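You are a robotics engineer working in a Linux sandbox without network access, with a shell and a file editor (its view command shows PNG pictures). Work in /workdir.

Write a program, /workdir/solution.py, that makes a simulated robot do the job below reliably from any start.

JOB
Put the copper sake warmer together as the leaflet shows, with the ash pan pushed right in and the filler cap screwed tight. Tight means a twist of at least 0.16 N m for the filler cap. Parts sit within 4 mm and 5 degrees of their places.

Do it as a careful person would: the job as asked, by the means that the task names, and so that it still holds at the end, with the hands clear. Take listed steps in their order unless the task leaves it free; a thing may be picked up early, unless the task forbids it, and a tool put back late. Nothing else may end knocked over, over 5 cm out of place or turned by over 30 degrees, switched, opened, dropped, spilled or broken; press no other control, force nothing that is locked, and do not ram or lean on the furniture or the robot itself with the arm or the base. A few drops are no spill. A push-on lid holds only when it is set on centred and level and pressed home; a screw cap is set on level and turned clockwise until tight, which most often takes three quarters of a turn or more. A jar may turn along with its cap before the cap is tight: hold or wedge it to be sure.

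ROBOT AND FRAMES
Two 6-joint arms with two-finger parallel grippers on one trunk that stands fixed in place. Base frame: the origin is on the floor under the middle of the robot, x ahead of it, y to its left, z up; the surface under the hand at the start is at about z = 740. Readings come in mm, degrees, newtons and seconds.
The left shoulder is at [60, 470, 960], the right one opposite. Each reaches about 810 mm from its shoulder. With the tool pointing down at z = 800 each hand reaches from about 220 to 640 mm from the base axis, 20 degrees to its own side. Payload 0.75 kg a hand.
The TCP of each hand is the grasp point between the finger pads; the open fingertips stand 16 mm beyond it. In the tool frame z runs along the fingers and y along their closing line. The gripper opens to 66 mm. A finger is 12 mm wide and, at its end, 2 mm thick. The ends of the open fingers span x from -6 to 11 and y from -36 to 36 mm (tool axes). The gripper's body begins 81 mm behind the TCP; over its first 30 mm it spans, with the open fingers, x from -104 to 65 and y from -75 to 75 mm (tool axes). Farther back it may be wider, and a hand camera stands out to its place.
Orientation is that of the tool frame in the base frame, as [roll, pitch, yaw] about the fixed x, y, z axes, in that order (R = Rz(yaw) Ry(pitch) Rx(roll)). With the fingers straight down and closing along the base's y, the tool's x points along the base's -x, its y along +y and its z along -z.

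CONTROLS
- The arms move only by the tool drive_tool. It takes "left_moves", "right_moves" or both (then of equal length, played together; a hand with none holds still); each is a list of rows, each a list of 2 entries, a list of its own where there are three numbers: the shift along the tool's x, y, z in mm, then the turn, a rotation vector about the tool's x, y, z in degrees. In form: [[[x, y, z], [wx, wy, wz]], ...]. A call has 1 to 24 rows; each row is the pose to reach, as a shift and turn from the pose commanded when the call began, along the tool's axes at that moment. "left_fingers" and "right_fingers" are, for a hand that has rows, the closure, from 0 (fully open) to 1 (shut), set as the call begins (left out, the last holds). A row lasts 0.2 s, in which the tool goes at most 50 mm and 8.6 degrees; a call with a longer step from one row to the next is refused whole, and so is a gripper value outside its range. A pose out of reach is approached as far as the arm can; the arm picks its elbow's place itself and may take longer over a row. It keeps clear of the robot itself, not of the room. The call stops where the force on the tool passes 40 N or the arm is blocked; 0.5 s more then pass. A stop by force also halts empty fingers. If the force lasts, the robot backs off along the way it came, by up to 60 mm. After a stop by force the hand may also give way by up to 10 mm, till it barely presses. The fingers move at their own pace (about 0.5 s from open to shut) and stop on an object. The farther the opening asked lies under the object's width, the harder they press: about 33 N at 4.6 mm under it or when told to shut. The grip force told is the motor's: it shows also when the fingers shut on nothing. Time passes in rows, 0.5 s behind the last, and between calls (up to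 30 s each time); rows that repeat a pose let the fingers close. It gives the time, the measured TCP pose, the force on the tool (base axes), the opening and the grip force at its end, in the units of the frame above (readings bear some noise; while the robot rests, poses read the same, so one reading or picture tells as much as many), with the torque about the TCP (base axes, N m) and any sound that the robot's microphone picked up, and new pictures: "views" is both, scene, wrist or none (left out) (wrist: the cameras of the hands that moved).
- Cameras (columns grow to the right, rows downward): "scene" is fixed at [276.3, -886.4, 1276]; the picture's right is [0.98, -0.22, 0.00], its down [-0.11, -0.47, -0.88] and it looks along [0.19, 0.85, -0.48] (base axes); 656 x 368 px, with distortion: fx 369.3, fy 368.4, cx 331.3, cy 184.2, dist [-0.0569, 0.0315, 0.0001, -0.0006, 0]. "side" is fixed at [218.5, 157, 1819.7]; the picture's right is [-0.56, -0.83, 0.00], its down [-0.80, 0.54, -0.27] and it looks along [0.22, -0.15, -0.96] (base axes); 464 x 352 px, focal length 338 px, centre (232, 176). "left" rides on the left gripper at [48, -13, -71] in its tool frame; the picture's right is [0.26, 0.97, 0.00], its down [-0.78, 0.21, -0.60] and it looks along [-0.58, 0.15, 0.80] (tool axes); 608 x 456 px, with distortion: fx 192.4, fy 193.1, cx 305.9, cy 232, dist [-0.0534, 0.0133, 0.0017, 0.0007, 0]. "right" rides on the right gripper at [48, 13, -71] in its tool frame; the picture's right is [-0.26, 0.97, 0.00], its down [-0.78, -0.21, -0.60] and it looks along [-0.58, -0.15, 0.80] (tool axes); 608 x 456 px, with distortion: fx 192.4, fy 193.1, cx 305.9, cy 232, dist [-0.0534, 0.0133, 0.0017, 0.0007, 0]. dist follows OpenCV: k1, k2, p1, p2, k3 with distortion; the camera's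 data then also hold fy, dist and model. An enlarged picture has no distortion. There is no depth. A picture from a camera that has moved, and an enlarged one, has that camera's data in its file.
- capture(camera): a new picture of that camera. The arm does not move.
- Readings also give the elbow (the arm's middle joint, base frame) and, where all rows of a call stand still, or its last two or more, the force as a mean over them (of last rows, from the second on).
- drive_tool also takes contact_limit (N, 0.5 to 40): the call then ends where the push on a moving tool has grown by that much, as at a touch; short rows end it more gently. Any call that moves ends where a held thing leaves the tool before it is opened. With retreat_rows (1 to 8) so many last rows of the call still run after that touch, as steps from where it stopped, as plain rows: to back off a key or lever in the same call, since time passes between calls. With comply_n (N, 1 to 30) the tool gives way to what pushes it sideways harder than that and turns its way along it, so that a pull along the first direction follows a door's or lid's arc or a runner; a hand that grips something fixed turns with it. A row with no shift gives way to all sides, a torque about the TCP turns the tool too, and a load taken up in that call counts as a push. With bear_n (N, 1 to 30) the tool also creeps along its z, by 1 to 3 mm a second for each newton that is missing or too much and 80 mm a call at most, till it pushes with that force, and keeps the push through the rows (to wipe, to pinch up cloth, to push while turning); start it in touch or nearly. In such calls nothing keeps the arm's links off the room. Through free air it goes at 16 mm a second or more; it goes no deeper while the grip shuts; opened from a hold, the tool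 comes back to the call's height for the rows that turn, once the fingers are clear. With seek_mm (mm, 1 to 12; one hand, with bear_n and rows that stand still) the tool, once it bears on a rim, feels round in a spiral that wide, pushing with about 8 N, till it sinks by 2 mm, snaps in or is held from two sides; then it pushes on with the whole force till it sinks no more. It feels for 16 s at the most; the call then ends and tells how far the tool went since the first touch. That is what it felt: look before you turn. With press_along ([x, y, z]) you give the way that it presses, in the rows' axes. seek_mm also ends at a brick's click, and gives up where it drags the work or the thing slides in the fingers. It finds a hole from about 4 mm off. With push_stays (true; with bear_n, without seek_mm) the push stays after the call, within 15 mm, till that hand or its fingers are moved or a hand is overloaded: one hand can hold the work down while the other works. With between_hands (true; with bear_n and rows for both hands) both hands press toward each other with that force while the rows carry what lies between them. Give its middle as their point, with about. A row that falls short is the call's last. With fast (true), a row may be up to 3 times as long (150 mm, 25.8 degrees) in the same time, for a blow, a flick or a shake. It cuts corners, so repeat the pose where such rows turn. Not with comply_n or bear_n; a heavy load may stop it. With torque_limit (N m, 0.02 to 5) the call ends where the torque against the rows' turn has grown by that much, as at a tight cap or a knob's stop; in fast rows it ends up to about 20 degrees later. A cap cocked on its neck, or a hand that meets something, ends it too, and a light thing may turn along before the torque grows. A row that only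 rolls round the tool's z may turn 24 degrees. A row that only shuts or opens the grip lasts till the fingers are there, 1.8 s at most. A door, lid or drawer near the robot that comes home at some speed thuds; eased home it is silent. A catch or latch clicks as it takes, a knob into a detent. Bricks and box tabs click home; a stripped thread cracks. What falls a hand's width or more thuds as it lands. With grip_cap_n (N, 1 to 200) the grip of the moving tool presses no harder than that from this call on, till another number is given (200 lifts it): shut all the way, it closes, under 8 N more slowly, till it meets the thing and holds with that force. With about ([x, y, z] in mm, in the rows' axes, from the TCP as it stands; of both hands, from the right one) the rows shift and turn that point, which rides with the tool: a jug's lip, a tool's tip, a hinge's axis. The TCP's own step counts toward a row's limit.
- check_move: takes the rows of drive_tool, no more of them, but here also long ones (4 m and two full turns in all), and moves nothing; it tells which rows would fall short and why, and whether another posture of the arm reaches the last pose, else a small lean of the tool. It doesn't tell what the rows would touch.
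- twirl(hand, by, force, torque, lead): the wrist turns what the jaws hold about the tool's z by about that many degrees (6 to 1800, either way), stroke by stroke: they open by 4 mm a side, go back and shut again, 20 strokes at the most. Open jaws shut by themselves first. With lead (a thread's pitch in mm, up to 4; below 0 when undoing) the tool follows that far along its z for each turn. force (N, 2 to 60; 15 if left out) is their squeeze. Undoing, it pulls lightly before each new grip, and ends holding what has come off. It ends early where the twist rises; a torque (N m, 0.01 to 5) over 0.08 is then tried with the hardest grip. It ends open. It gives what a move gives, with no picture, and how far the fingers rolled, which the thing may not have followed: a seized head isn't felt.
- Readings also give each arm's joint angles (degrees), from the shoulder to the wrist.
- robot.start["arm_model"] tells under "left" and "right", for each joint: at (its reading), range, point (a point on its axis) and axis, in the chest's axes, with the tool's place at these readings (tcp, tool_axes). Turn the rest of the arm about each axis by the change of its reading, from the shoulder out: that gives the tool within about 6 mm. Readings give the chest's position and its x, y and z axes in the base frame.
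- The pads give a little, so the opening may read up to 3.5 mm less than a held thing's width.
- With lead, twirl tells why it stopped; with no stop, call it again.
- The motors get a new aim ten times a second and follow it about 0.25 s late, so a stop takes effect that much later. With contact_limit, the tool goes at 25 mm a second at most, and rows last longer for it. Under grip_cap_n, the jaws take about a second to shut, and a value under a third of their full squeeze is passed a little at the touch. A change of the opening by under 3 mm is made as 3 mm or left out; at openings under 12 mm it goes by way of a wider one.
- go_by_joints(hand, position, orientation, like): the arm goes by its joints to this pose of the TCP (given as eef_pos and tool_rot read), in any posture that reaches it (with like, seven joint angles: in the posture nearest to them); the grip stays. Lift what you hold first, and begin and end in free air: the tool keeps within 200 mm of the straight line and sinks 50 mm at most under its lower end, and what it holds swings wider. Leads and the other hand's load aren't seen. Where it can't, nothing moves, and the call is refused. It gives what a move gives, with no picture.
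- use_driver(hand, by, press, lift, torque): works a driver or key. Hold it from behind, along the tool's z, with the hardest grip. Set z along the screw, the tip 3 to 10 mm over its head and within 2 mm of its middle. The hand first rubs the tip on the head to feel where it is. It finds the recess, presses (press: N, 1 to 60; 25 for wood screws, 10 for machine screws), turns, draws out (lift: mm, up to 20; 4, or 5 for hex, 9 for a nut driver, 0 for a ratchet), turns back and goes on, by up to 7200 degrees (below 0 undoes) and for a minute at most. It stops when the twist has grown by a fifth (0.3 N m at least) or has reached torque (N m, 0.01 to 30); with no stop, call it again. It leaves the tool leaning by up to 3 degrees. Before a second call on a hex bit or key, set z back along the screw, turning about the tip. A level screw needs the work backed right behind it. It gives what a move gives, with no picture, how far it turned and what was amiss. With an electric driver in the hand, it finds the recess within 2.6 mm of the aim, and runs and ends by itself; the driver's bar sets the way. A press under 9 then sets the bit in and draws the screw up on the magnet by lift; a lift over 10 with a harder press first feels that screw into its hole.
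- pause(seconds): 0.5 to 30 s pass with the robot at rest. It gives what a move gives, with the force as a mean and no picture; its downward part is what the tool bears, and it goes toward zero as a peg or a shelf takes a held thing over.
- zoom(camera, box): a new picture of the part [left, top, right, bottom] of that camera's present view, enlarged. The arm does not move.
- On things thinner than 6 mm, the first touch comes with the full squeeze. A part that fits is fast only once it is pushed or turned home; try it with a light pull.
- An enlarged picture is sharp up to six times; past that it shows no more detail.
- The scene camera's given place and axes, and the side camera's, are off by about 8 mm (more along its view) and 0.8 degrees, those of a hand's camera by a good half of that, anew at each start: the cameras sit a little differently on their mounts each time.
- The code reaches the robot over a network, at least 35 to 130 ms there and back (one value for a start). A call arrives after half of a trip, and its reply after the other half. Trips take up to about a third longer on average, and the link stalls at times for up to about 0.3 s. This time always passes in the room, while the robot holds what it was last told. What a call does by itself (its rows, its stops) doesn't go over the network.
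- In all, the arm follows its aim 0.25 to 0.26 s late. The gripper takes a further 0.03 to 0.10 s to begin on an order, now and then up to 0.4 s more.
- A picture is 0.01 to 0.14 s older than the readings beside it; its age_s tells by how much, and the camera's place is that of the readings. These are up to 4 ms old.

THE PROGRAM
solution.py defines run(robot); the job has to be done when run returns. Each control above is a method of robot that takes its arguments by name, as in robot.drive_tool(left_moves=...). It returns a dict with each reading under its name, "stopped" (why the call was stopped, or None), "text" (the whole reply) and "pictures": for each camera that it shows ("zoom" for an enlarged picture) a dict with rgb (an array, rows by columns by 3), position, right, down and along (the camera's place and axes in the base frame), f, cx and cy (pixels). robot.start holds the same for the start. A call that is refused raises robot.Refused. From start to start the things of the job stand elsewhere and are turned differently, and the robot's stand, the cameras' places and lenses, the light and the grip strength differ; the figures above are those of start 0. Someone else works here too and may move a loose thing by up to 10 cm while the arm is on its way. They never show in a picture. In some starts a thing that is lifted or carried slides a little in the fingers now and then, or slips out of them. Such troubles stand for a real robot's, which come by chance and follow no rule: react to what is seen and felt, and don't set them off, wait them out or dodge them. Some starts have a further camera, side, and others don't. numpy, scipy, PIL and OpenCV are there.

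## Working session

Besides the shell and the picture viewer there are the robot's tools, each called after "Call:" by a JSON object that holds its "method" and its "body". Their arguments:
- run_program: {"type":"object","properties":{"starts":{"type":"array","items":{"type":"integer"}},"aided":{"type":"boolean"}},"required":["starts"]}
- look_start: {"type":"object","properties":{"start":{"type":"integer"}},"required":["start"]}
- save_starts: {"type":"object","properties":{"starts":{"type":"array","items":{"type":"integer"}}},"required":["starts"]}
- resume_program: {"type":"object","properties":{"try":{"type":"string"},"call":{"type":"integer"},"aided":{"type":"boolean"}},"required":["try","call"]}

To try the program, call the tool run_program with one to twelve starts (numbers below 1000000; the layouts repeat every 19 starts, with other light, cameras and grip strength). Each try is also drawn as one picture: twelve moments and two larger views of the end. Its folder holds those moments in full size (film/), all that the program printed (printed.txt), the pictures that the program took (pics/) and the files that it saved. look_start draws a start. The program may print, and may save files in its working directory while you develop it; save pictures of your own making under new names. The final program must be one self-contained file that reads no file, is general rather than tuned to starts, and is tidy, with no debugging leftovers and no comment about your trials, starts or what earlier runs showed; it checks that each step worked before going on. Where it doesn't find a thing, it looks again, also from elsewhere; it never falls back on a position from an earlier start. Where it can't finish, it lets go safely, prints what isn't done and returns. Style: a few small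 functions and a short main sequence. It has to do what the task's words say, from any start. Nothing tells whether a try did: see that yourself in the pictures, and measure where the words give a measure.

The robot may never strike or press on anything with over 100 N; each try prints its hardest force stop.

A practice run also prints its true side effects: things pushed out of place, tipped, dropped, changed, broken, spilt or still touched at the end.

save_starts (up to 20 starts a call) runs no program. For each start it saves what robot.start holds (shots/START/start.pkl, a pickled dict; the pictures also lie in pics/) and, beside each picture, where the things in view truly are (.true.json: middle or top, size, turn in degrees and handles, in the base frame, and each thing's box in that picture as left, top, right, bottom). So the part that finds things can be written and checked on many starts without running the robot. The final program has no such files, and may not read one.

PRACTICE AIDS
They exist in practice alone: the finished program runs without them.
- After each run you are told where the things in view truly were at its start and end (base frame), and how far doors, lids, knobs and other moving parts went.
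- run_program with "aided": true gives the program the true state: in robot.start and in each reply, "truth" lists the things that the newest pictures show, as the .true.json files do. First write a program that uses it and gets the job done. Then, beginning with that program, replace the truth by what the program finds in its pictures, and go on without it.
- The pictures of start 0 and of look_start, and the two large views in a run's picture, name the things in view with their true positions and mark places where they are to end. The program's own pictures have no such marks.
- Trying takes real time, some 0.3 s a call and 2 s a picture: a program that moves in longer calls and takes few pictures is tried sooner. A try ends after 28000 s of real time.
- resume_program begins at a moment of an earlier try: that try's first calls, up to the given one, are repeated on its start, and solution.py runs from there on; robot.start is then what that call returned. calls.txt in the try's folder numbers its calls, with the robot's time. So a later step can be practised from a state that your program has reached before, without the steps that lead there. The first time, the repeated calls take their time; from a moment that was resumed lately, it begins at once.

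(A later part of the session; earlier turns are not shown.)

```bash
cd /workdir && wc -l src/* && cat src/g_hands.py
```

```text
  107 src/a_geometry.py
  173 src/b_shapes.py
  175 src/c_vision.py
   94 src/d_belief.py
  212 src/e_arm.py
  171 src/f_cell.py
  175 src/g_hands.py
   83 src/h_body.py
  258 src/i_job.py
 1448 total
# ---------------------------------------------------------------- handling

PINCH = np.array([2.2, 0, 11])
STAND = (186, 855)  # x and z of the front edge of the robot's stand, with a margin


def grasp_pose(hold, tilt):
    return tool_pose(hold.point, hold.heading, tilt) @ pose(-PINCH)


def comfort(scene, arm, T, opening, part, hover, leeway=0):
    """How well the hand can stand at T, and hover off it; minus infinity out of reach or against something."""
    back = T @ pose(-35 * UP)
    slack = min(arm.slack(T), arm.slack(back), arm.slack(pose(hover) @ T)) - 8 + leeway
    bend, askew = arm.posture(T)
    if slack < 0 or bend < 0.17 or askew > 150:
        return -np.inf
    points = np.vstack([apply(place, hand_points(opening)) for place in (T, back)])
    robot = [np.maximum(*(points[:, ::2] - STAND).T), norm((points - arm.shoulder)[:, :2], axis=1) - 140]
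    others = [other.clearance(points) for other in scene.known() if other is not part]
    room = np.min([points[:, 2] - TABLE] + robot + others, 0) + leeway
    strain = np.exp(-room.clip(0) / 5).sum() + 3 * np.exp(-slack / 20) + askew / 60 + abs(tilt_of(T) - 15) / 30
    return -strain - 3 * np.exp(-bend / 0.15) if room.min() > 0 else -np.inf


def grasps(part, tilts):
    return [(hold, grasp_pose(hold, tilt)) for hold in part.holds for tilt in tilts if tilt in hold.tilts]


def choose_grasp(scene, arm, part, goals, hover, tilts):
    """The grasp that suits both where the part stands and one of the goals."""
    def options():
        for hold, G in grasps(part, tilts):
            here, grasp = best((comfort(scene, arm, part.world @ turn @ G, hold.opening, part, 45 * UP), turn @ G)
                               for turn in part.turns)
            if here > -np.inf:
                there = max(comfort(scene, arm, goal @ G, hold.opening, part, hover) for goal in goals)
                yield here + there + RANDOM.normal(0, scene.whim), (hold, grasp)
    return best(options())


def astray(thing, T, way=UP):
    """How far the corners of a thing lie from their places at T, mainly across the way."""
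    miss = apply(T, thing.shape.corners[:16]) - apply(thing.world, thing.shape.corners[:16])
    return norm(miss - 0.7 * np.outer(miss @ way, way), axis=1).max()


def bring(thing, T, within=np.inf, way=UP, tries=4, speed=60):
    """Moves what an arm carries to T, and corrects till the readings agree."""
    for _ in range(tries):
        thing.carrier.move(T @ inv(thing.T), speed)
        if astray(thing, T, way) < within:
            return


def take(scene, arm, part, hold, grasp):
    """Closes the fingers on a part, looking at it on the way there."""
    arm.grip(hold.opening)
    above = (TOP if part is scene.body else part.height) - hold.point[2]
    before = grasp @ pose(-UP * min(36, (above + 13) / -grasp[2, 2]))
    arm.travel(raised(part.world @ before, 40), SAFE)
    scene.look(arm, part, np.vstack([part.corners, around(arm.world[:3, 3], 30)]), 2, 0.5)
    for _ in range(3):
        bring(arm.fingers, part.world @ before)
        scene.look(arm, part, around(apply(part.world @ grasp, PINCH), 45), 0.3, 0.45)
        if astray(arm.fingers, part.world @ before, arm.world[:3, 2]) < 3:
            break
    bring(arm.fingers, part.world @ grasp, 1.5, tries=3, speed=40)
    if norm(twist(arm.fingers.world, part.world @ grasp)[:3]) > 6:
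        raise Setback(f"the hand does not get to the {part.name}")
    arm.grip(0)
    if not -4.2 < arm.opening - hold.width < 4:
        raise Setback(f"the fingers missed the {part.name}")


def let_go(arm, opening):
    arm.move(arm.world)
    arm.grip(opening)
    arm.move(arm.within_reach(raised(arm.world @ pose(-35 * UP), 10)), 60)


def seize(scene, arm, part, goals, hover, tilts):
    ease, choice = choose_grasp(scene, arm, part, goals, hover, tilts)
    if ease == -np.inf:
        raise Setback(f"the {part.name} is out of reach")
    part.hold, grasp = choice
    scene.clear_for(arm)
    take(scene, arm, part, part.hold, grasp)
    if part.carrier is None:
        part.origin = part.world
    part.put(part.world, (1.5, 1.5, 1.5, 2, 2, 0.01), arm)


def pick_up(scene, arm, part, goals, hover, tilts):
    seize(scene, arm, part, goals, hover, tilts)
    arm.move(arm.within_reach(raised(arm.world, 60)), 60)
    scene.look(arm, part, part.corners)


def choose_goal(scene, part, goals, hover):
    """The goal that suits the grasp as it has turned out."""
    return best((comfort(scene, part.carrier, goal @ inv(part.T), part.hold.opening, part, hover, 5), goal)
                for goal in goals)


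def carry(scene, part, goals, hover):
    """Brings a held part to hover off the goal that suits its arm best, and gives that goal."""
    scene.clear_for(part.carrier)
    _, goal = choose_goal(scene, part, goals, hover)
    tallest = max(other.corners[:, 2].max() for other in scene.known() if other is not part)
    part.carrier.travel(pose(hover) @ goal @ inv(part.T), tallest + part.hold.point[2] + 30)
    return goal


def handy(scene, part, T):
    """Whether the arm that is to fit the part can well take it at T."""
    return any(comfort(scene, part.arm, T @ turn @ G, hold.opening, part, 45 * UP) > -8
               for hold, G in grasps(part, part.tilts) for turn in part.turns)


def free_spots(scene, part, lane):
    """Places outside the lane within easy reach of the arm that is to fit the part, each with its turns."""
    others = [lane] + [other.corners for other in scene.known() if other is not part]
    rim = part.radius + 15
    free = [(x, y, TABLE) for x in np.arange(max(280, STAND[0] + rim), 600, 20)
            for y in np.arange(scene.ends[0] + rim, scene.ends[1] - rim, 20)
            if 340 < norm((x, y) - part.arm.shoulder[:2]) < 520 and outside(lane, (x, y)) > 80
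            and min(outside(points, (x, y)) for points in others) > part.radius + 30]
    for spot in sorted(free, key=lambda spot: norm(spot - part.world[:3, 3]))[:60:4]:
        goals = [pose(spot, UP * yaw) for yaw in range(0, 360, 15)]
        goals = [goal for goal in goals if handy(scene, part, goal if part.period else goals[0])]
        if goals:
            yield goals


def put_down(scene, part, goals):
    arm, goal = part.carrier, carry(scene, part, goals, 25 * UP)
    scene.look(arm, part, part.corners)
    bring(part, goal, speed=40)
    part.stand(part.world, 2)
    let_go(arm, part.hold.opening)
    scene.look(arm, part, around(goal[:3, 3], part.radius + 20))


def set_aside(scene, part, lane):
    """Moves a part to a free spot outside the lane, if a hand can take it."""
    for goals in free_spots(scene, part, lane):
        ease, arm = best((choose_grasp(scene, arm, part, goals, 25 * UP, STEEP_TILTS)[0], arm) for arm in scene.arms)
        if ease > -np.inf:
            pick_up(scene, arm, part, goals, 25 * UP, STEEP_TILTS)
            return put_down(scene, part, goals)


def pan_lane(T):
    """The body at T with the room that the ash pan needs before it."""
    return apply(T, [(-125, 70, 0), (180, 70, 0), (180, -70, 0), (-35, -230, 0), (-125, -230, 0)])


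def fetch(scene, part, host, place, hover):
    """Brings a part to hover off its place in the host, by way of a nearer spot if no grasp suits both ends."""
    goals = [host.world @ place @ turn for turn in part.turns]
    if part.carrier is not part.arm or choose_goal(scene, part, goals, hover)[0] == -np.inf:
        free_hands(scene)
        if choose_grasp(scene, part.arm, part, goals, hover, part.tilts)[0] == -np.inf and not part.foot:
            set_aside(scene, part, pan_lane(scene.body.world))
        pick_up(scene, part.arm, part, goals, hover, part.tilts)
    return inv(host.world) @ carry(scene, part, [host.world @ place @ turn for turn in part.turns], hover)


def free_hands(scene):
    """Stands whatever the hands hold back where it was taken from."""
    for part in [arm.load for arm in scene.arms if arm.load]:
        put_down(scene, part, [part.origin])
```

```bash
cd /workdir && cat src/h_body.py src/f_cell.py
```

```text
# ---------------------------------------------------------------- drawing the body within reach

def workplace(T):
    """The nearest pose of the body at which both arms reach all its openings."""
    return pose((np.clip(T[0, 3], 462, 475), np.clip(T[1, 3], 3, 28), TABLE), UP * np.clip(heading(T[:, 0]), -118, -108))


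def remoteness(T):
    ends = [(-125, 0, 0), (125, 0, 0)]
    return norm(apply(T, ends) - apply(workplace(T), ends), axis=1).mean()


def slid(T, point, shift):
    """Where the body comes to when one of its points is pulled straight by shift."""
    for _ in range(5):
        lever = T[:3, :3] @ point * [1, 1, 0]
        turn = np.degrees(np.cross(lever, shift / 5) / (135 ** 2 + lever @ lever))
        T = pose(T[:3, 3] + lever + shift / 5, turn) @ pose(-T[:3, 3] - lever) @ T
    return T


def swept(body, hold, shift):
    """The table that a pull and the ash pan after it need."""
    way = [apply(slid(body.world, hold.point, shift * share), body.shape.corners) for share in (0, 0.5, 1)]
    return np.vstack(way + [pan_lane(workplace(body.world))])


def in_the_way(scene, lane):
    """The loose parts in a lane. The wide, low ones need more room for the hand that is to take them."""
    return [part for part in scene.parts[1:] if part.carrier is None and not part.foot
            and outside(lane, part.corners) < (45 if part in (scene.pan, scene.cover) else 12)]


def pulls(scene):
    """Ways to take the body by a wall and pull it, each with its merit."""
    body = scene.body
    for arm, hold, share, aside in itertools.product(scene.arms, body.holds, (1.1, 1, 0.7, 0.4), (-30, 0, 30)):
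        shift = share * (apply(workplace(body.world), hold.point) - apply(body.world, hold.point)) + [0, aside, 0]
        end = slid(body.world, hold.point, shift)
        ease, grasp = best((sum(comfort(scene, arm, T @ G, hold.opening, body, 35 * UP) for T in (body.world, end)), G)
                           for G in (grasp_pose(hold, tilt) for tilt in TILTS))
        clutter = sum(part.height for part in in_the_way(scene, swept(body, hold, shift)))
        yield 3 * (ease + RANDOM.normal(0, scene.whim)) - remoteness(end) - 0.2 * clutter, (arm, hold, grasp, shift)


def overlook(scene, arm):
    """Looks at the whole body from above."""
    scene.clear_for(arm)
    arm.travel(tool_pose(apply(scene.body.world, (0, -70, 280)), -30 * np.sign(arm.shoulder[1]), 15), SAFE)
    scene.look(arm, scene.body, scene.body.corners, enough=0.55)


def pull(scene, arm, hold, grasp, shift):
    """Pulls the body by a wall, with a lift that keeps it from tipping."""
    body = scene.body
    scene.clear_for(arm)
    take(scene, arm, body, hold, grasp)
    start = body.world
    for share in (0.5, 1):
        end = slid(start, hold.point, shift * share)
        arm.move(end @ grasp, 50, force=6.5 * unit(shift) + 7 * UP)
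    body.stand(pose(arm.world[:3, 3] - (end @ grasp)[:3, 3]) @ end, 10)
    let_go(arm, hold.opening)
    overlook(scene, arm)


def draw_near(scene, within):
    """Clears the table before the body and pulls the body there, as its openings lie beyond the arms' reach."""
    grill = scene.grill
    for _ in range(5):
        merit, choice = best(pulls(scene)) if remoteness(scene.body.world) > within else (-np.inf, None)
        if merit == -np.inf:
            return
        free_hands(scene)
        arm, hold, grasp, shift = choice
        lane = swept(scene.body, hold, shift)
        for part in in_the_way(scene, lane):
            set_aside(scene, part, lane)
        if grill.carrier is None and not handy(scene, grill, grill.world):
            set_aside(scene, grill, lane)  # the body would bar the low hand that has to take it by a leg
        pull(scene, arm, hold, grasp, shift)


# ---------------------------------------------------------------- looking

Hold = namedtuple("Hold", "point heading width opening tilts", defaults=[STEEP_TILTS])
SAFE = 980
STATIONS = ((430, 40, 1050, -10, 35), (370, 40, 1000, -35, 0), (520, 140, 1020, 15, 20),
            (400, 240, 1020, -45, 25), (550, 330, 1000, -10, 20), (370, 330, 1000, 10, 5))


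class Scene:
    def __init__(self, robot):
        self.robot, self.belief, self.whim, self.ends = robot, Belief(), 0, None
        self.arms = self.left, self.right = left, right = [Arm(robot, self.belief, name) for name in ("left", "right")]
        walls = [Hold((-113, 6, 113), 90, 26, 46), Hold((121, -15, 110), 90, 8.6, 30)]
        walls += [Hold((x, -66, 110), way, 8, 30) for x, way in ((2, 180), (40, 180), (20, 0), (60, 0))]
        handle = [Hold((0, y, 13), 90, 16, 34, tilts) for y, tilts in ((-44, range(15)), (-38, range(15, 70)))]
        frame = [Hold((0, y, 60), 90, 54, 66) for y in (0, -30)]
        legs = [Hold(apply(pose((-22, 50.1 * side, 17), -way * side * UP), (2, 0, 0)), -way * side, 5.5, 24, range(45, 70))
                for side in (-1, 1) for way in range(-5, 90, 10)]
        dial = [Hold((0, 0, 80), way, 36, 50) for way in range(0, 360, 10)]
        self.body = Part("body", right, body_shape(), TOP, walls, 360)
        self.cover = Part("bath cover", right, cover_shape(), 10, [Hold((-15, -28.8, 21), 180, 13.4, 34)], 360)
        self.pan = Part("ash pan", left, pan_shape(), 26, handle, 360, tilts=(20, 25, 30))
        self.grill = Part("grill", left, grill_shape(), 64, frame + legs, 180, tilts=range(0, 45, 5))
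        self.pot = Part("fire pot", left, pot_shape(), 76, [Hold((0, 0, 70), 0, 56, 66)])
        self.beakers = [Part("beaker", right, beaker_shape(), 116, [Hold((0, 0, 103), 0, 48, 62)]) for _ in range(2)]
        self.lids = [Part("beaker lid", right, lid_shape(), 12, [Hold((0, 0, 23), 0, 14, 34)]) for _ in range(2)]
        self.briquette = Part("briquette", left, briquette_shape(), 46, [Hold((0, 0, 42), 0, 44, 60)])
        self.thermometer = Part("thermometer", left, thermometer_shape(), 83, dial, foot=3.5, tilts=STEEP_TILTS)
        self.cap = Part("filler cap", right, cap_shape(), 18, [Hold((-2.2, 0, 11), 0, 32, 50)], tilts=[0])
        self.cover.seated, self.thermometer.turns = cover_shape(seated=True), [pose()]
        self.parts = [member for member in self.belief.members if isinstance(member, Part)]

    def known(self):
        return [part for part in self.parts if part.found]

    def screens(self, arm, but):
        camera, things = arm.camera.world, self.known() + [self.left.fingers, self.right.fingers]
        return [(thing.shape, inv(thing.world) @ camera) for thing in things if thing is not but]

    def compare(self, view, thing, least=25):
        """Fits a thing in a view. Gives the share of its edges that match, and what there is to learn."""
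        camera = view.arm.camera
        G = inv(adjoint(thing.world)) @ (thing.influence() - camera.influence())
        prior = inv(camera.world) @ thing.world
        found = best_fit(view, thing.shape, prior, G @ self.belief.P @ G.T, self.screens(view.arm, thing), least)
        if found is None:
            return None, None
        depth = 0.004 * np.r_[inv(prior)[:3, 3], 0, 0, 0]
        return found[1], (G, gap(prior, found[0]), found[2], np.outer(depth, depth) + 0.05 ** 2 * np.eye(6))

    def match(self, view, thing, enough=0.4, least=25):
        """Corrects the belief by a thing in a view, if it is there."""
        share, lesson = self.compare(view, thing, least)
        if share is None or share < enough:
            return False
        self.belief.learn(*lesson)
        view.T = view.arm.camera.world
        return True

    def replay(self, views):
        """Goes through earlier views, each with its arm as it was read then."""
        for view in views:
            view.arm.recall(*view.reading)
            view.T = view.arm.camera.world
            yield view
        for arm in self.arms:
            arm.recall(*arm.latest)

    def support(self, part, T, views, doubt):
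        """How well the nearest views bear out that the part stands at about T."""
        part.stand(T, doubt)
        middle = T[:3, 3] + UP * part.level
        views = sorted((view for view in views if view.shows(middle)), key=lambda view: norm(view.T[:3, 3] - middle))
        shares = [self.compare(view, part)[0] for view in self.replay(views[:4])]
        shares = [share for share in shares if share is not None]
        return (sum(shares) + 0.1) / (len(shares) + 0.3)

    def vacant(self, T):
        return all(outside(other.corners, T[:2, 3]) > 12 for other in self.known() if other.carrier is None)

    def discover(self, part, views):
        """Searches the views for a part on the table."""
        part.found, blur = False, 2 if part is self.body else 1
        places = [spot for spot in spots(views, part, (200, -640), (320, 640), blur) if self.vacant(spot[1])]
        support, T = best((merit / 2 + self.support(part, T, views, 6 * blur), T) for merit, T in places[:6])
        if support > 0.55:
            part.found = True
            part.stand(T, 6 * blur)
            for view in self.replay(views):
                self.match(view, part)
        return part.found

    def tour(self, arm, stations):
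        """Pictures from several stations, each matched with the things that are known."""
        views, side = [], np.sign(arm.shoulder[1])
        for x, y, z, yaw, tilt in stations:
            arm.travel(tool_pose((x, y * side, z), yaw * side, tilt), SAFE)
            views.append(arm.view())
            for thing in [arm.fingers] + self.known():
                self.match(views[-1], thing, 0.55)
        return views

    def survey(self):
        """Finds the body, learns the arms' errors from it, and finds the other parts and the table's ends."""
        views = []
        for arm in self.arms:
            self.clear_for(arm)
            for station in STATIONS:
                views += self.tour(arm, [station])
                if not self.body.found:
                    self.discover(self.body, views[-1:])
        for view in self.replay(views):
            self.match(view, self.body, 0.55)
        for part in self.parts:
            if not (part.found or self.discover(part, views)):
                self.search(part)
        self.ends = table_ends(views, np.vstack([part.corners for part in self.parts]))

    def search(self, part):
        """Looks for a part round its last place, then all over the table."""
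        part.found, views, last = False, [], part.world[:3, 3]
        for arm in sorted((arm for arm in self.arms if not arm.load), key=lambda arm: norm(arm.shoulder - last)):
            self.clear_for(arm)
            x, y = np.clip(last[0], 400, 650), np.clip(last[1] * np.sign(arm.shoulder[1]), -50, 500)
            near = [(x - 50, y + dy, 1000, yaw, tilt) for dy, yaw, tilt in ((10, -10, 10), (70, -30, 0), (-30, 15, 5))]
            for stations in (near, [(x - 20, y + 40, z, yaw + 10, tilt + 5) for x, y, z, yaw, tilt in STATIONS]):
                views += self.tour(arm, stations)
                if self.discover(part, views):
                    return
        raise Setback(f"the {part.name} is not to be found")

    def clear_for(self, worker):
        """Takes every arm but the worker out of the way."""
        for arm in self.arms:
            rest = tool_pose((300, arm.shoulder[1], 1050), 0, 0)
            if arm is not worker and norm(twist(arm.world, rest)[:3]) > 80:
                arm.travel(rest, SAFE)

    def recognise(self, view, thing, doubt, enough, needed):
        """Matches a thing that may have moved a little or, if much of it shows and fits clearly better, a lot."""
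        before, trials = self.belief.P, []
        for widen, least, handicap in ((doubt, 14, 0), (4, 65, 0.06), (12, 65, 0.1)):
            self.belief.P = before.copy()
            thing.loosen(widen)
            share, lesson = self.compare(view, thing, least)
            if share is not None:
                trials.append((share - handicap, (self.belief.P, lesson)))
                if share > 0.6:
                    break
        share, choice = best(trials)
        self.belief.P = choice[0] if share >= enough else before
        if share >= enough:
            self.belief.learn(*choice[1])
        elif needed or len(trials) > 1:
            raise Missing(thing)

    def look(self, arm, part, points, doubt=1.0, enough=0.4, host=None):
        """Corrects the belief by a close picture of a part, and of a host with all that it sits in, if they show."""
        view, hosts = arm.view(points), []
        while host is not None:
            host, hosts = host.carrier, [host] + hosts
        self.match(view, arm.fingers)
        for thing in sorted(hosts + [part], key=lambda thing: isinstance(thing.carrier, Part)):
            if thing is part or thing.carrier is None:
                self.recognise(view, thing, doubt, enough, thing is part)
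            else:
                thing.loosen(0.1)
                self.match(view, thing, enough, 14)
        return view
```

```bash
cd /workdir && cat src/i_job.py src/e_arm.py
```

```text
# ---------------------------------------------------------------- the leaflet's steps

TIGHT = 0.16
PRESS = Hold((-42, 42, TOP + 7), 168, 0, 0)  # shut fingers on the body's top, in line with the ash pan


def nose(part, way):
    """The part's foremost corners along the way; of a round part, their middle."""
    ahead = part.shape.corners @ way
    corners = part.shape.corners[ahead > ahead.max() - 1.5]
    return corners if part.period else corners.mean(0, keepdims=True)


def shortfall(part, host, goal, way):
    """How far the nose of a part lies beside its goal in the host, and how far short of it."""
    miss = apply(goal, nose(part, way)) - apply(inv(host.world) @ part.world, nose(part, way))
    return norm(miss - np.outer(miss @ way, way), axis=1).max(), (miss @ way).max()


def watch(scene, part, host, goal, eyes, doubt):
    for eye in eyes:
        scene.look(eye, part, apply(host.world @ goal, part.shape.corners), doubt, host=host)


def back_off(part, host, way):
    """Draws a held part straight back, so that it comes free of any rim."""
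    part.carrier.move(pose(-10 * host.world[:3, :3] @ way) @ part.carrier.world, 30)


def line_up(scene, part, host, mouth, way, eyes, within):
    """Steps a held part up to the pose mouth of its host, looking before each step."""
    before = np.inf
    for step in range(12):
        watch(scene, part, host, mouth, eyes, 0.15)
        beside, short = shortfall(part, host, mouth, way)
        if beside < within + 0.015 * step ** 2 and short < 5:
            return
        if part.carrier.slack(host.world @ mouth @ inv(part.T)) < -5:
            break
        if beside > max(3, 0.8 * before):
            back_off(part, host, way)
            beside, short = np.inf, short + 15
        bring(part, host.world @ pose(-max(2.5, short * 0.4) * way) @ mouth, speed=30)
        before = beside
    raise Setback(f"the {part.name} does not line up")


def push(part, goal, force, speed=20):
    part.carrier.move(goal @ inv(part.T), speed, force)


def enter(scene, part, host, mouth, way, eyes, within, force=2.5, corner=0 * UP):
    """Gets the nose of a held part into its opening, and tries again a little aside if it meets the rim.

    A wide part first dips the given corner in, and slides against the walls there.
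    """
    def press(goal, lean):
        push(part, host.world @ goal, host.world[:3, :3] @ (force * way + lean * corner), 8)

    for attempt in range(8):
        aside = np.cross(way, RANDOM.normal(0, 0.25 * min(attempt, 3), 3)) - 4.5 * corner
        start = pose(aside) @ mouth @ pose(turn=2.5 * np.cross(corner, way))
        line_up(scene, part, host, start, way, eyes, within)
        if corner.any():
            press(pose(2 * way) @ start, 0)
            press(pose(2 * way + 5 * corner) @ start, 3.5)
        press(pose((6 if corner.any() else 4) * way) @ mouth, 2.5)
        watch(scene, part, host, mouth, eyes[:1], 0.7)
        if shortfall(part, host, mouth, way)[1] < -3.2:
            return
        back_off(part, host, way)
        part.loosen(0.7)
    raise Setback(f"the {part.name} does not go in")


def leave(scene, part, host, place, way=-UP):
    """Lets go of a part and sees that it sits at its place."""
    part.put(host.world @ place, (*(1 + 3 * abs(way)), 1, 1, 0.01), host)
    part.shape = part.seated
    let_go(part.arm, part.hold.opening)
    scene.look(part.arm, part, np.vstack([around(point, 25) for point in part.corners]), 0.3, host=host)
    if max(shortfall(part, host, place, way)) > 3 or norm(gap(place, part.T)[3:]) > 4:
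        raise Setback(f"the {part.name} does not sit in its place")


def seat(scene, part, host, place, depth, corner=0 * UP):
    """Lowers a part by depth into its place in the host. A wide part first uncovers the corner it is to dip into."""
    place = fetch(scene, part, host, place, host.world[:3, :3] @ ((depth + 25) * UP - 45 * corner))
    scene.look(part.arm, part, np.vstack([part.corners, host.corners]), host=host)
    enter(scene, part, host, raised(place, depth), -UP, [part.arm], 0.9 + norm(corner) / 2, corner=corner)
    push(part, host.world @ raised(place, -2), -UP, 30)
    leave(scene, part, host, place)


def shove(scene, pan, body, place, way):
    """Pushes the tight pan in till it goes no farther, harder while it lags, as the right hand holds the body down."""
    arm, helper, held, force = pan.carrier, scene.right, inv(pan.T), 6
    left = [np.inf, np.inf, shortfall(pan, body, place, way)[1]]
    while len(left) < 25 and left[-1] > (6 if left[-3] - left[-1] < 1.2 else 1.6):
        aim, ahead = max(left[-1] - (14 if 19 < left[-1] < 88 else 6), -1), body.world[:3, :3] @ way
        if not helper.pressing:
            helper.move(helper.world, force=-22 * UP - 4 * ahead)
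        arm.move(body.world @ pose(-aim * way) @ place @ held, 12, force * ahead)
        scene.look(helper, body, apply(body.world, around((-60, 0, TOP), 70)), 0.5)
        scene.look(arm, pan, pan.corners, 0.5)
        left.append(shortfall(pan, body, place, way)[1])
        force = np.clip(force + 0.5 * (left[-1] - aim), 0, 20)
    if left[-1] > 6:
        raise Setback("the ash pan sticks")


def slide_in(scene):
    """Sets the ash pan into its slot under the eye of the other hand, and pushes it home."""
    pan, body, arm, helper = scene.pan, scene.body, scene.left, scene.right
    place, way = pose((FIRE_HOLE, -47.4, 12.6)), np.array([0.0, 1, 0])
    if pan.carrier is body:
        seize(scene, arm, pan, [body.world @ place], 0 * UP, pan.tilts)
    else:
        fetch(scene, pan, body, place, body.world[:3, :3] @ (-120 * way + 60 * UP))
    try:
        if shortfall(pan, body, place, way)[1] > 100:
            helper.grip(66)
            helper.travel(tool_pose(apply(body.world, (35, -130, 120)), heading(body.world[:, 0]) + 160, 30), SAFE)
            scene.look(helper, body, apply(body.world, around((FIRE_HOLE, -70, 40), 70)))
            bring(pan, body.world @ pose(-112 * way) @ place)
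            enter(scene, pan, body, pose(-100 * way - 0.4 * UP) @ place, way, [helper, arm], 1.3, force=1.5)
        take(scene, helper, body, PRESS, grasp_pose(PRESS, 38))
        shove(scene, pan, body, place, way)
    except Setback as setback:
        if shortfall(pan, body, place, way)[1] > 91:
            bring(pan, body.world @ pose(-115 * way) @ place, speed=30)
            raise
        pan.put(pan.world, (1, 5, 1, 1, 1, 1), body)
        raise Setback(setback) from None
    try:
        leave(scene, pan, body, place, way)
    finally:
        let_go(helper, 30)


def stand_thermometer(scene):
    """Finds the red arc on the dial, which is to face the beakers, and stands the thermometer in the cover."""
    part, arm = scene.thermometer, scene.left
    if not arm.load:
        scene.clear_for(arm)
        arm.travel(tool_pose(part.world[:3, 3] + (-40, 0, 190), 0, 25), SAFE)
    view = scene.look(arm, part, part.corners, 2)
    ring = Shape(0.3).ring(11.3, 84).edges[:, :3]
    tone = sample(view.tone, view.pixels(apply(inv(arm.camera.world) @ part.world, ring))[None])[0]
    red = tone[:, 0] - tone[:, 1]
    part.T = part.T @ pose(turn=UP * (heading(ring[red > (red.max() + np.median(red)) / 2].mean(0)) - 78))
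    seat(scene, part, scene.cover, pose((*PROBE_HOLE, -60)), 70)


def tighten(arm):
    """Turns on in small steps, till the twist is well over what counts as tight or the fingers slip."""
    twists = [0]
    while max(twists) < 2 * TIGHT and len(twists) <= 12:
        twists.append(arm.spin(4)[arm.name + "_wrist_torque"][2])
    return max(twists) > 1.5 * TIGHT


def turn_tight(scene, cap, arm):
    """The first stroke is never forced: a cap that binds there is cocked, and settles when it is let go."""
    for stroke in range(9):
        if arm.spin(115 - arm.wrist, torque_limit=0.12)["stopped"] and stroke and tighten(arm):
            return
        arm.grip(cap.hold.opening)
        arm.spin(-145 - arm.wrist, 23)
        scene.look(arm, cap, around(cap.world[:3, 3], 35), 0.5, host=scene.body)
        bring(arm.fingers, tool_pose(apply(cap.world, 22 * UP), heading(arm.world[:, 1]) - 90, 0), 1.2, tries=3)
        arm.grip(0)
    raise Setback("the filler cap does not come tight")


def screw_on(scene):
    """Sets the cap on the neck and turns it stroke by stroke till it is tight."""
    cap, body, arm, place = scene.cap, scene.body, scene.right, pose((NECK, 0, 127.5))
    if cap.carrier is body:
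        seize(scene, arm, cap, [cap.world], 0 * UP, cap.tilts)
    else:
        place = fetch(scene, cap, body, place, 36 * UP)
        enter(scene, cap, body, raised(place, 10.7), -UP, [arm], 0.7)
        push(cap, body.world @ raised(place, 2), -2 * UP)
    cap.put(cap.world, (0.5, 0.5, 1, 0.5, 0.5, 0.01), body)
    try:
        turn_tight(scene, cap, arm)
    finally:
        arm.grip(cap.hold.opening)
        arm.spin(-arm.wrist, 23)
    leave(scene, cap, body, place)


def recover(scene, setback):
    """Draws back the empty hands, finds again what has moved or gone missing, and keeps the body within reach."""
    if isinstance(setback, Missing):
        setback.part.stand(setback.part.world, 20)
        setback.part.found = False
    for arm in scene.arms:
        if abs(arm.roll) > 160:
            arm.unwind()
        if not arm.load and arm.world[2, 3] < SAFE - 20:
            let_go(arm, min(66, max(arm.opening + 16, 50)))
    if scene.body.found and not isinstance(setback, Missing):
        overlook(scene, scene.right if scene.left.load else scene.left)
    for part in scene.parts:
        if not part.found:
            scene.search(part)
    if scene.cover.carrier is not scene.body:
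        draw_near(scene, 30)


def steps(scene):
    body, cover = scene.body, scene.cover
    yield "finding the parts", scene.survey
    yield "the body", partial(draw_near, scene, 12)
    yield "the ash pan", partial(slide_in, scene)
    yield "the fire pot", partial(seat, scene, scene.pot, body, pose((FIRE_HOLE, 0, 66)), 60)
    yield "the briquette", partial(seat, scene, scene.briquette, scene.pot, pose(46 * UP), 30)
    yield "the grill", partial(seat, scene, scene.grill, body, pose((FIRE_HOLE, 0, 110)), 16)
    yield "the bath cover", partial(seat, scene, cover, body, pose((BATH, 0, 119)), 7, unit(np.array([-1, -1, 0])))
    for beaker, well in zip(scene.beakers, WELLS):
        yield "a beaker", partial(seat, scene, beaker, cover, pose((*well, -75.5)), 85.5)
    for lid, beaker in zip(scene.lids, scene.beakers):
        yield "a beaker lid", partial(seat, scene, lid, beaker, pose(109 * UP), 7)
    yield "the thermometer", partial(stand_thermometer, scene)
    yield "the filler cap", partial(screw_on, scene)


def persist(scene, step, tries=5):
    """Tries a step, with ever more varied grasps, till it has worked. Gives the last setback if it never does."""
    setback = None
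    for attempt in range(tries):
        scene.whim = 0.4 * attempt
        try:
            if setback:
                recover(scene, setback)
            step()
            return None
        except (Setback, scene.robot.Refused) as trouble:
            setback = trouble
    return setback


def withdraw(scene):
    free_hands(scene)
    scene.clear_for(None)


def run(robot):
    scene = Scene(robot)
    job = list(steps(scene))
    for done, (_, step) in enumerate(job):
        setback = persist(scene, step)
        if setback:
            print(f"Stopped, as {setback}. Not done:", ", ".join(name for name, _ in job[done:]))
            break
    persist(scene, partial(withdraw, scene), 2)
# ---------------------------------------------------------------- arms

def tool_pose(point, yaw, tilt):
    """The fingers at point, leaning by tilt toward the heading yaw, the camera behind them."""
    return pose(point, UP * yaw) @ pose(turn=(0, 180 - tilt, 0))


def camera_pose(picture):
    T = pose(picture["position"])
    T[:3, :3] = Rotation.from_matrix(np.c_[picture["right"], picture["down"], picture["along"]]).as_matrix()
    return T


class Arm:
    """An arm whose readings are off by errors of its joints, their sag, its stand, and a passing rest."""
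    STEADY = (1.5, 1.5, 1.5, 3, 2.5, 3) + (0.1, 0.1, 0.3, 0.3) + (5, 5, 5, 1, 1, 0.01)
    PASSING = (0.7, 0.7, 0.7, 0.15, 0.15, 0.15)
    MOUNT = (3, 3, 6, 0.6, 0.6, 0.6)
    FRICTION = np.array([0.12, 0.3, 0.45, 0.12, 0.15, 0.12])
    GIVE = np.degrees(np.degrees(0.001 / np.array([43, 265, 227, 78, 37, 10])))
    FLEX = np.array([0.4, 0.4, 0.4, 0.03, 0.03, 0.03])
    GAIN, TRUST = 20, 1.5

    def __init__(self, robot, belief, name):
        self.robot, self.belief, self.name = robot, belief, name
        model, picture = robot.start["arm_model"][name], robot.start["pictures"][name]
        joints = np.array(model["point"] + [model["tcp"]])[[1, 3, 5, 7]]
        self.shoulder = joints[0] + robot.start["chest position"]
        self.upper, self.fore, self.hand = norm(np.diff(joints, axis=0), axis=1)
        self.errors, self.reading, self.pressing = np.zeros(22), None, 0
        belief.join(self, self.STEADY + self.PASSING)
        self.note(robot.start)
        self.command, self.mount = self.reading, inv(self.reading) @ camera_pose(picture)
        self.lens = picture["f"], np.array([picture["cx"], picture["cy"]])
        self.picture_size, self.drawn = np.array(picture["rgb"].shape[1::-1]), self.opening
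        self.camera = Thing(belief, None, self, self.mount, self.MOUNT)
        self.fingers = Thing(belief, finger_shape(self.opening), self, pose(), (1, 1, 1.5, 0.3, 0.3, 0.3))

    def note(self, reply):
        reading = pose(reply[self.name + "_eef_pos"])
        reading[:3, :3] = Rotation.from_euler("xyz", reply[self.name + "_tool_rot"], degrees=True).as_matrix()
        roll, self.wrist = -np.sign(self.shoulder[1]) * np.array(reply[self.name + "_joint angles"])[[4, 6]]
        self.latest, self.opening = (reading, roll), reply[self.name + "_width"]
        self.recall(*self.latest)

    def recall(self, reading, roll):
        """Takes a tool pose and a forearm roll as the present ones; the passing errors fade with the way gone."""
        way = 0 if self.reading is None else norm(twist(self.reading, reading) * [1, 1, 1, 3, 3, 3])
        keep = np.exp(-way / 120)
        self.belief.forget(slice(self.span.stop - 6, self.span.stop), self.PASSING, keep)
        self.errors[-6:] *= keep
        self.reading, self.roll = reading, roll

    def limbs(self, T):
        """The elbow, which is up, the wrist, and the axis across the arm."""
        wrist = T[:3, 3] - self.hand * T[:3, 2]
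        reach, out = norm(wrist - self.shoulder), unit(wrist - self.shoulder)
        across = unit(np.cross(UP, out))
        ahead = (self.upper ** 2 - self.fore ** 2 + reach ** 2) / 2 / reach
        rise = np.sqrt(max(self.upper ** 2 - ahead ** 2, 400))
        return self.shoulder + ahead * out + rise * np.cross(out, across), wrist, across

    def posture(self, T):
        """The sine of the wrist's least bend on the way down to T, and the last joint's angle there."""
        elbow, wrist, across = self.limbs(T)
        axis = np.cross(unit(wrist - elbow), T[:3, 2])
        return norm(axis - min(0, axis @ across) * across), np.degrees(np.arccos(unit(axis) @ T[:3, 1]))

    def jacobian(self, T):
        """The tool's twist for one degree of each joint."""
        elbow, wrist, across = self.limbs(T)
        forearm = unit(wrist - elbow)
        hinge, now = np.cross(forearm, T[:3, 2]), pose(turn=forearm * self.roll)[:3, :3] @ across
        axes = np.array([UP, across, across, forearm, unit(hinge * np.sign(hinge @ now) + 0.05 * now), T[:3, 2]])
        points = np.array([self.shoulder, self.shoulder, elbow, wrist, wrist, wrist])
        return np.vstack([np.radians(np.cross(axes, T[:3, 3] - points)).T, axes.T])

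    def error_model(self, reading):
        J = self.jacobian(reading)
        return np.c_[J, (J * J[2])[:, 1:5], adjoint(pose(self.shoulder - reading[:3, 3])), np.eye(6)]

    @property
    def world(self):
        return twisted(self.reading, self.error_model(self.reading) @ self.errors)

    @property
    def load(self):
        return next((part for part in self.belief.members if isinstance(part, Part) and part.carrier is self), None)

    def influence(self):
        G = np.zeros((6, len(self.belief.P)))
        G[:, self.span] = adjoint(pose(self.world[:3, 3])) @ self.error_model(self.reading)
        return G

    def correct(self, d):
        self.errors += d

    def as_read(self, T):
        """What the arm will read when it truly stands at T."""
        guess = twisted(T, -self.error_model(T) @ self.errors)
        return twisted(T, -self.error_model(guess) @ self.errors)

    def slack(self, T):
        """How much farther the arm could stretch from the pose T."""
        wrist = T[:3, 3] - self.hand * T[:3, 2] - self.shoulder
        return min(self.upper + self.fore - 6 - norm(wrist), norm(wrist[:2]) - 170)

    def within_reach(self, T):
        """The pose, drawn toward the shoulder as far as need be."""
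        inward = pose(2 * unit((self.shoulder - T[:3, 3]) * [1, 1, 0]))
        while self.slack(T) < 0 and norm((T[:3, 3] - self.shoulder)[:2]) > 400:
            T = inward @ T
        return T

    def call(self, control, **arguments):
        reply = getattr(self.robot, control)(**arguments)
        for arm in self.belief.members:
            if isinstance(arm, Arm):
                arm.note(reply)
                if reply["stopped"]:
                    arm.command, arm.pressing = arm.reading, 0
        if abs(self.opening - self.drawn) > 0.3:
            self.fingers.shape, self.drawn = finger_shape(self.opening), self.opening
        return reply

    def send(self, poses, **options):
        rows = []
        for before, T in zip([self.command] + poses, poses):
            way = twist(before, T)
            steps = int(max(norm(way[:3]) / 48, norm(way[3:]) / 8.3)) + 1
            rows += [gap(self.command, twisted(before, way * (k + 1) / steps)) for k in range(steps)]
        self.command = poses[-1]
        return self.call("drive_tool", **{self.name + "_moves": np.reshape(rows, (-1, 2, 3)).tolist()}, **options)

    def move(self, goal, speed=130, force=None):
        """Goes straight to a true pose. Without a force to exert, it has to get there."""
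        start, way = self.world, twist(self.world, goal)
        legs = int(max(norm(way[:3]), 5.5 * norm(way[3:])) / (3.3 * speed)) + 1
        for leg in range(legs):
            aim = twisted(start, way * (leg + 1) / legs)
            stopped = self.glide(aim, speed, force)
            if self.load and self.opening < self.load.hold.width - 4.5:
                raise Missing(self.load)
            if force is None and (stopped or norm(twist(self.world, aim)[:3]) > 30):
                raise Setback(f"the {self.name} arm does not get through")

    def glide(self, goal, speed, force):
        """One call's way. Each joint's aim leads it by its friction, and by the force to exert."""
        start, way = self.reading, twist(self.reading, self.as_read(goal))
        share = np.linspace(0, 1, min(21, int(max(norm(way[:3]), 5.5 * norm(way[3:])) / speed * 5 + 3)))
        path = [twisted(start, way * s) for s in share - 0.5 * np.sin(2 * np.pi * share) / (2 * np.pi)]
        lead, aims, turned = solve(self.jacobian(start), twist(start, self.command)), [], 0
        for before, T in zip(path, path[1:]):
            J = self.jacobian(T)
            step, friction = solve(J, twist(before, T)), self.FRICTION + [0, 0.056 * abs(J[2, 1]), 0, 0, 0, 0]
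            lead, turned = np.clip(lead + self.GAIN * step, -friction, friction), turned + step
            aims.append(twisted(T, J @ (lead if force is None else lead + self.GIVE * (force @ J[:3]))))
        if self.pressing or force is not None:
            pressing, passing = 0 if force is None else norm(force), slice(self.span.stop - 6, self.span.stop)
            self.belief.P[passing, passing] += np.diag(self.FLEX * (4 + abs(pressing - self.pressing))) ** 2
            self.pressing = pressing
        stopped = self.send(aims + aims[-1:])["stopped"]
        if force is None and not stopped:
            J = self.jacobian(self.reading)
            seen = np.clip(solve(J, twist(self.reading, self.command)), -friction, friction)
            trust = np.minimum(1, abs(turned) / self.TRUST)
            self.command = twisted(self.reading, J @ (seen + trust * (lead - seen)))
        return stopped

    def unwind(self):
        """Takes a wrist that has turned over back to its usual posture, high over the table."""
        T = tool_pose((*self.reading[:2, 3], 1030), heading(self.reading[:3, 3] - self.shoulder), 10)
        orientation = Rotation.from_matrix(T[:3, :3]).as_euler("xyz", degrees=True).tolist()
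        self.call("go_by_joints", hand=self.name, position=self.within_reach(T)[:3, 3].tolist(), orientation=orientation,
                  like=self.robot.start[self.name + "_joint angles"])
        self.command = self.reading

    def spin(self, angle, step=12, **options):
        """Turns the last joint alone, clockwise as seen from behind the fingers."""
        turns = [*np.linspace(0, angle, int(abs(angle) / step) + 2)[1:].tolist(), float(angle)]
        self.command = self.command @ pose(turn=UP * angle)
        return self.call("drive_tool", **{self.name + "_moves": [[[0, 0, 0], [0, 0, turn]] for turn in turns]}, **options)

    def travel(self, goal, height):
        """Goes to a pose by way of the given height; a slanting hand goes higher, to keep its wrist bent."""
        height = max(height, 680 + 7 * max(tilt_of(self.world), tilt_of(goal)))
        for T in (self.world, goal):
            if T[2, 3] < height - 15:
                self.move(self.within_reach(raised(T, height - T[2, 3])))
        self.move(self.within_reach(goal))

    def grip(self, opening):
        self.send([self.command] * 4, **{self.name + "_fingers": float(np.clip(1 - opening / 66, 0, 1))})

    def view(self, points=None):
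        """A picture enlarged onto some points of the base frame, or of all that lies before the fingers."""
        f, centre = self.lens
        middle, width = centre - [0, 0.42 * f], 2.1 * f
        if points is not None:
            seen = apply(inv(self.camera.world), points)
            pixels = np.clip(seen[:, :2] / np.maximum(seen[:, 2:], 20) * f + centre, 0, 2 * centre)
            middle = (pixels.min(0) + pixels.max(0)) / 2
            width = np.clip((np.ptp(pixels, axis=0) * [1, 4 / 3]).max() + 30, 100, 1.9 * centre[0])
        half = width * np.array([0.5, 0.375])
        middle = np.clip(middle, half, np.maximum(half, self.picture_size - half))
        box = [int(edge) for edge in np.r_[middle - half, middle + half]]
        picture = self.robot.zoom(camera=self.name, box=box)["pictures"]["zoom"]
        self.latest = camera_pose(picture) @ inv(self.mount), self.roll
        self.recall(*self.latest)
        return View(picture, self)
```

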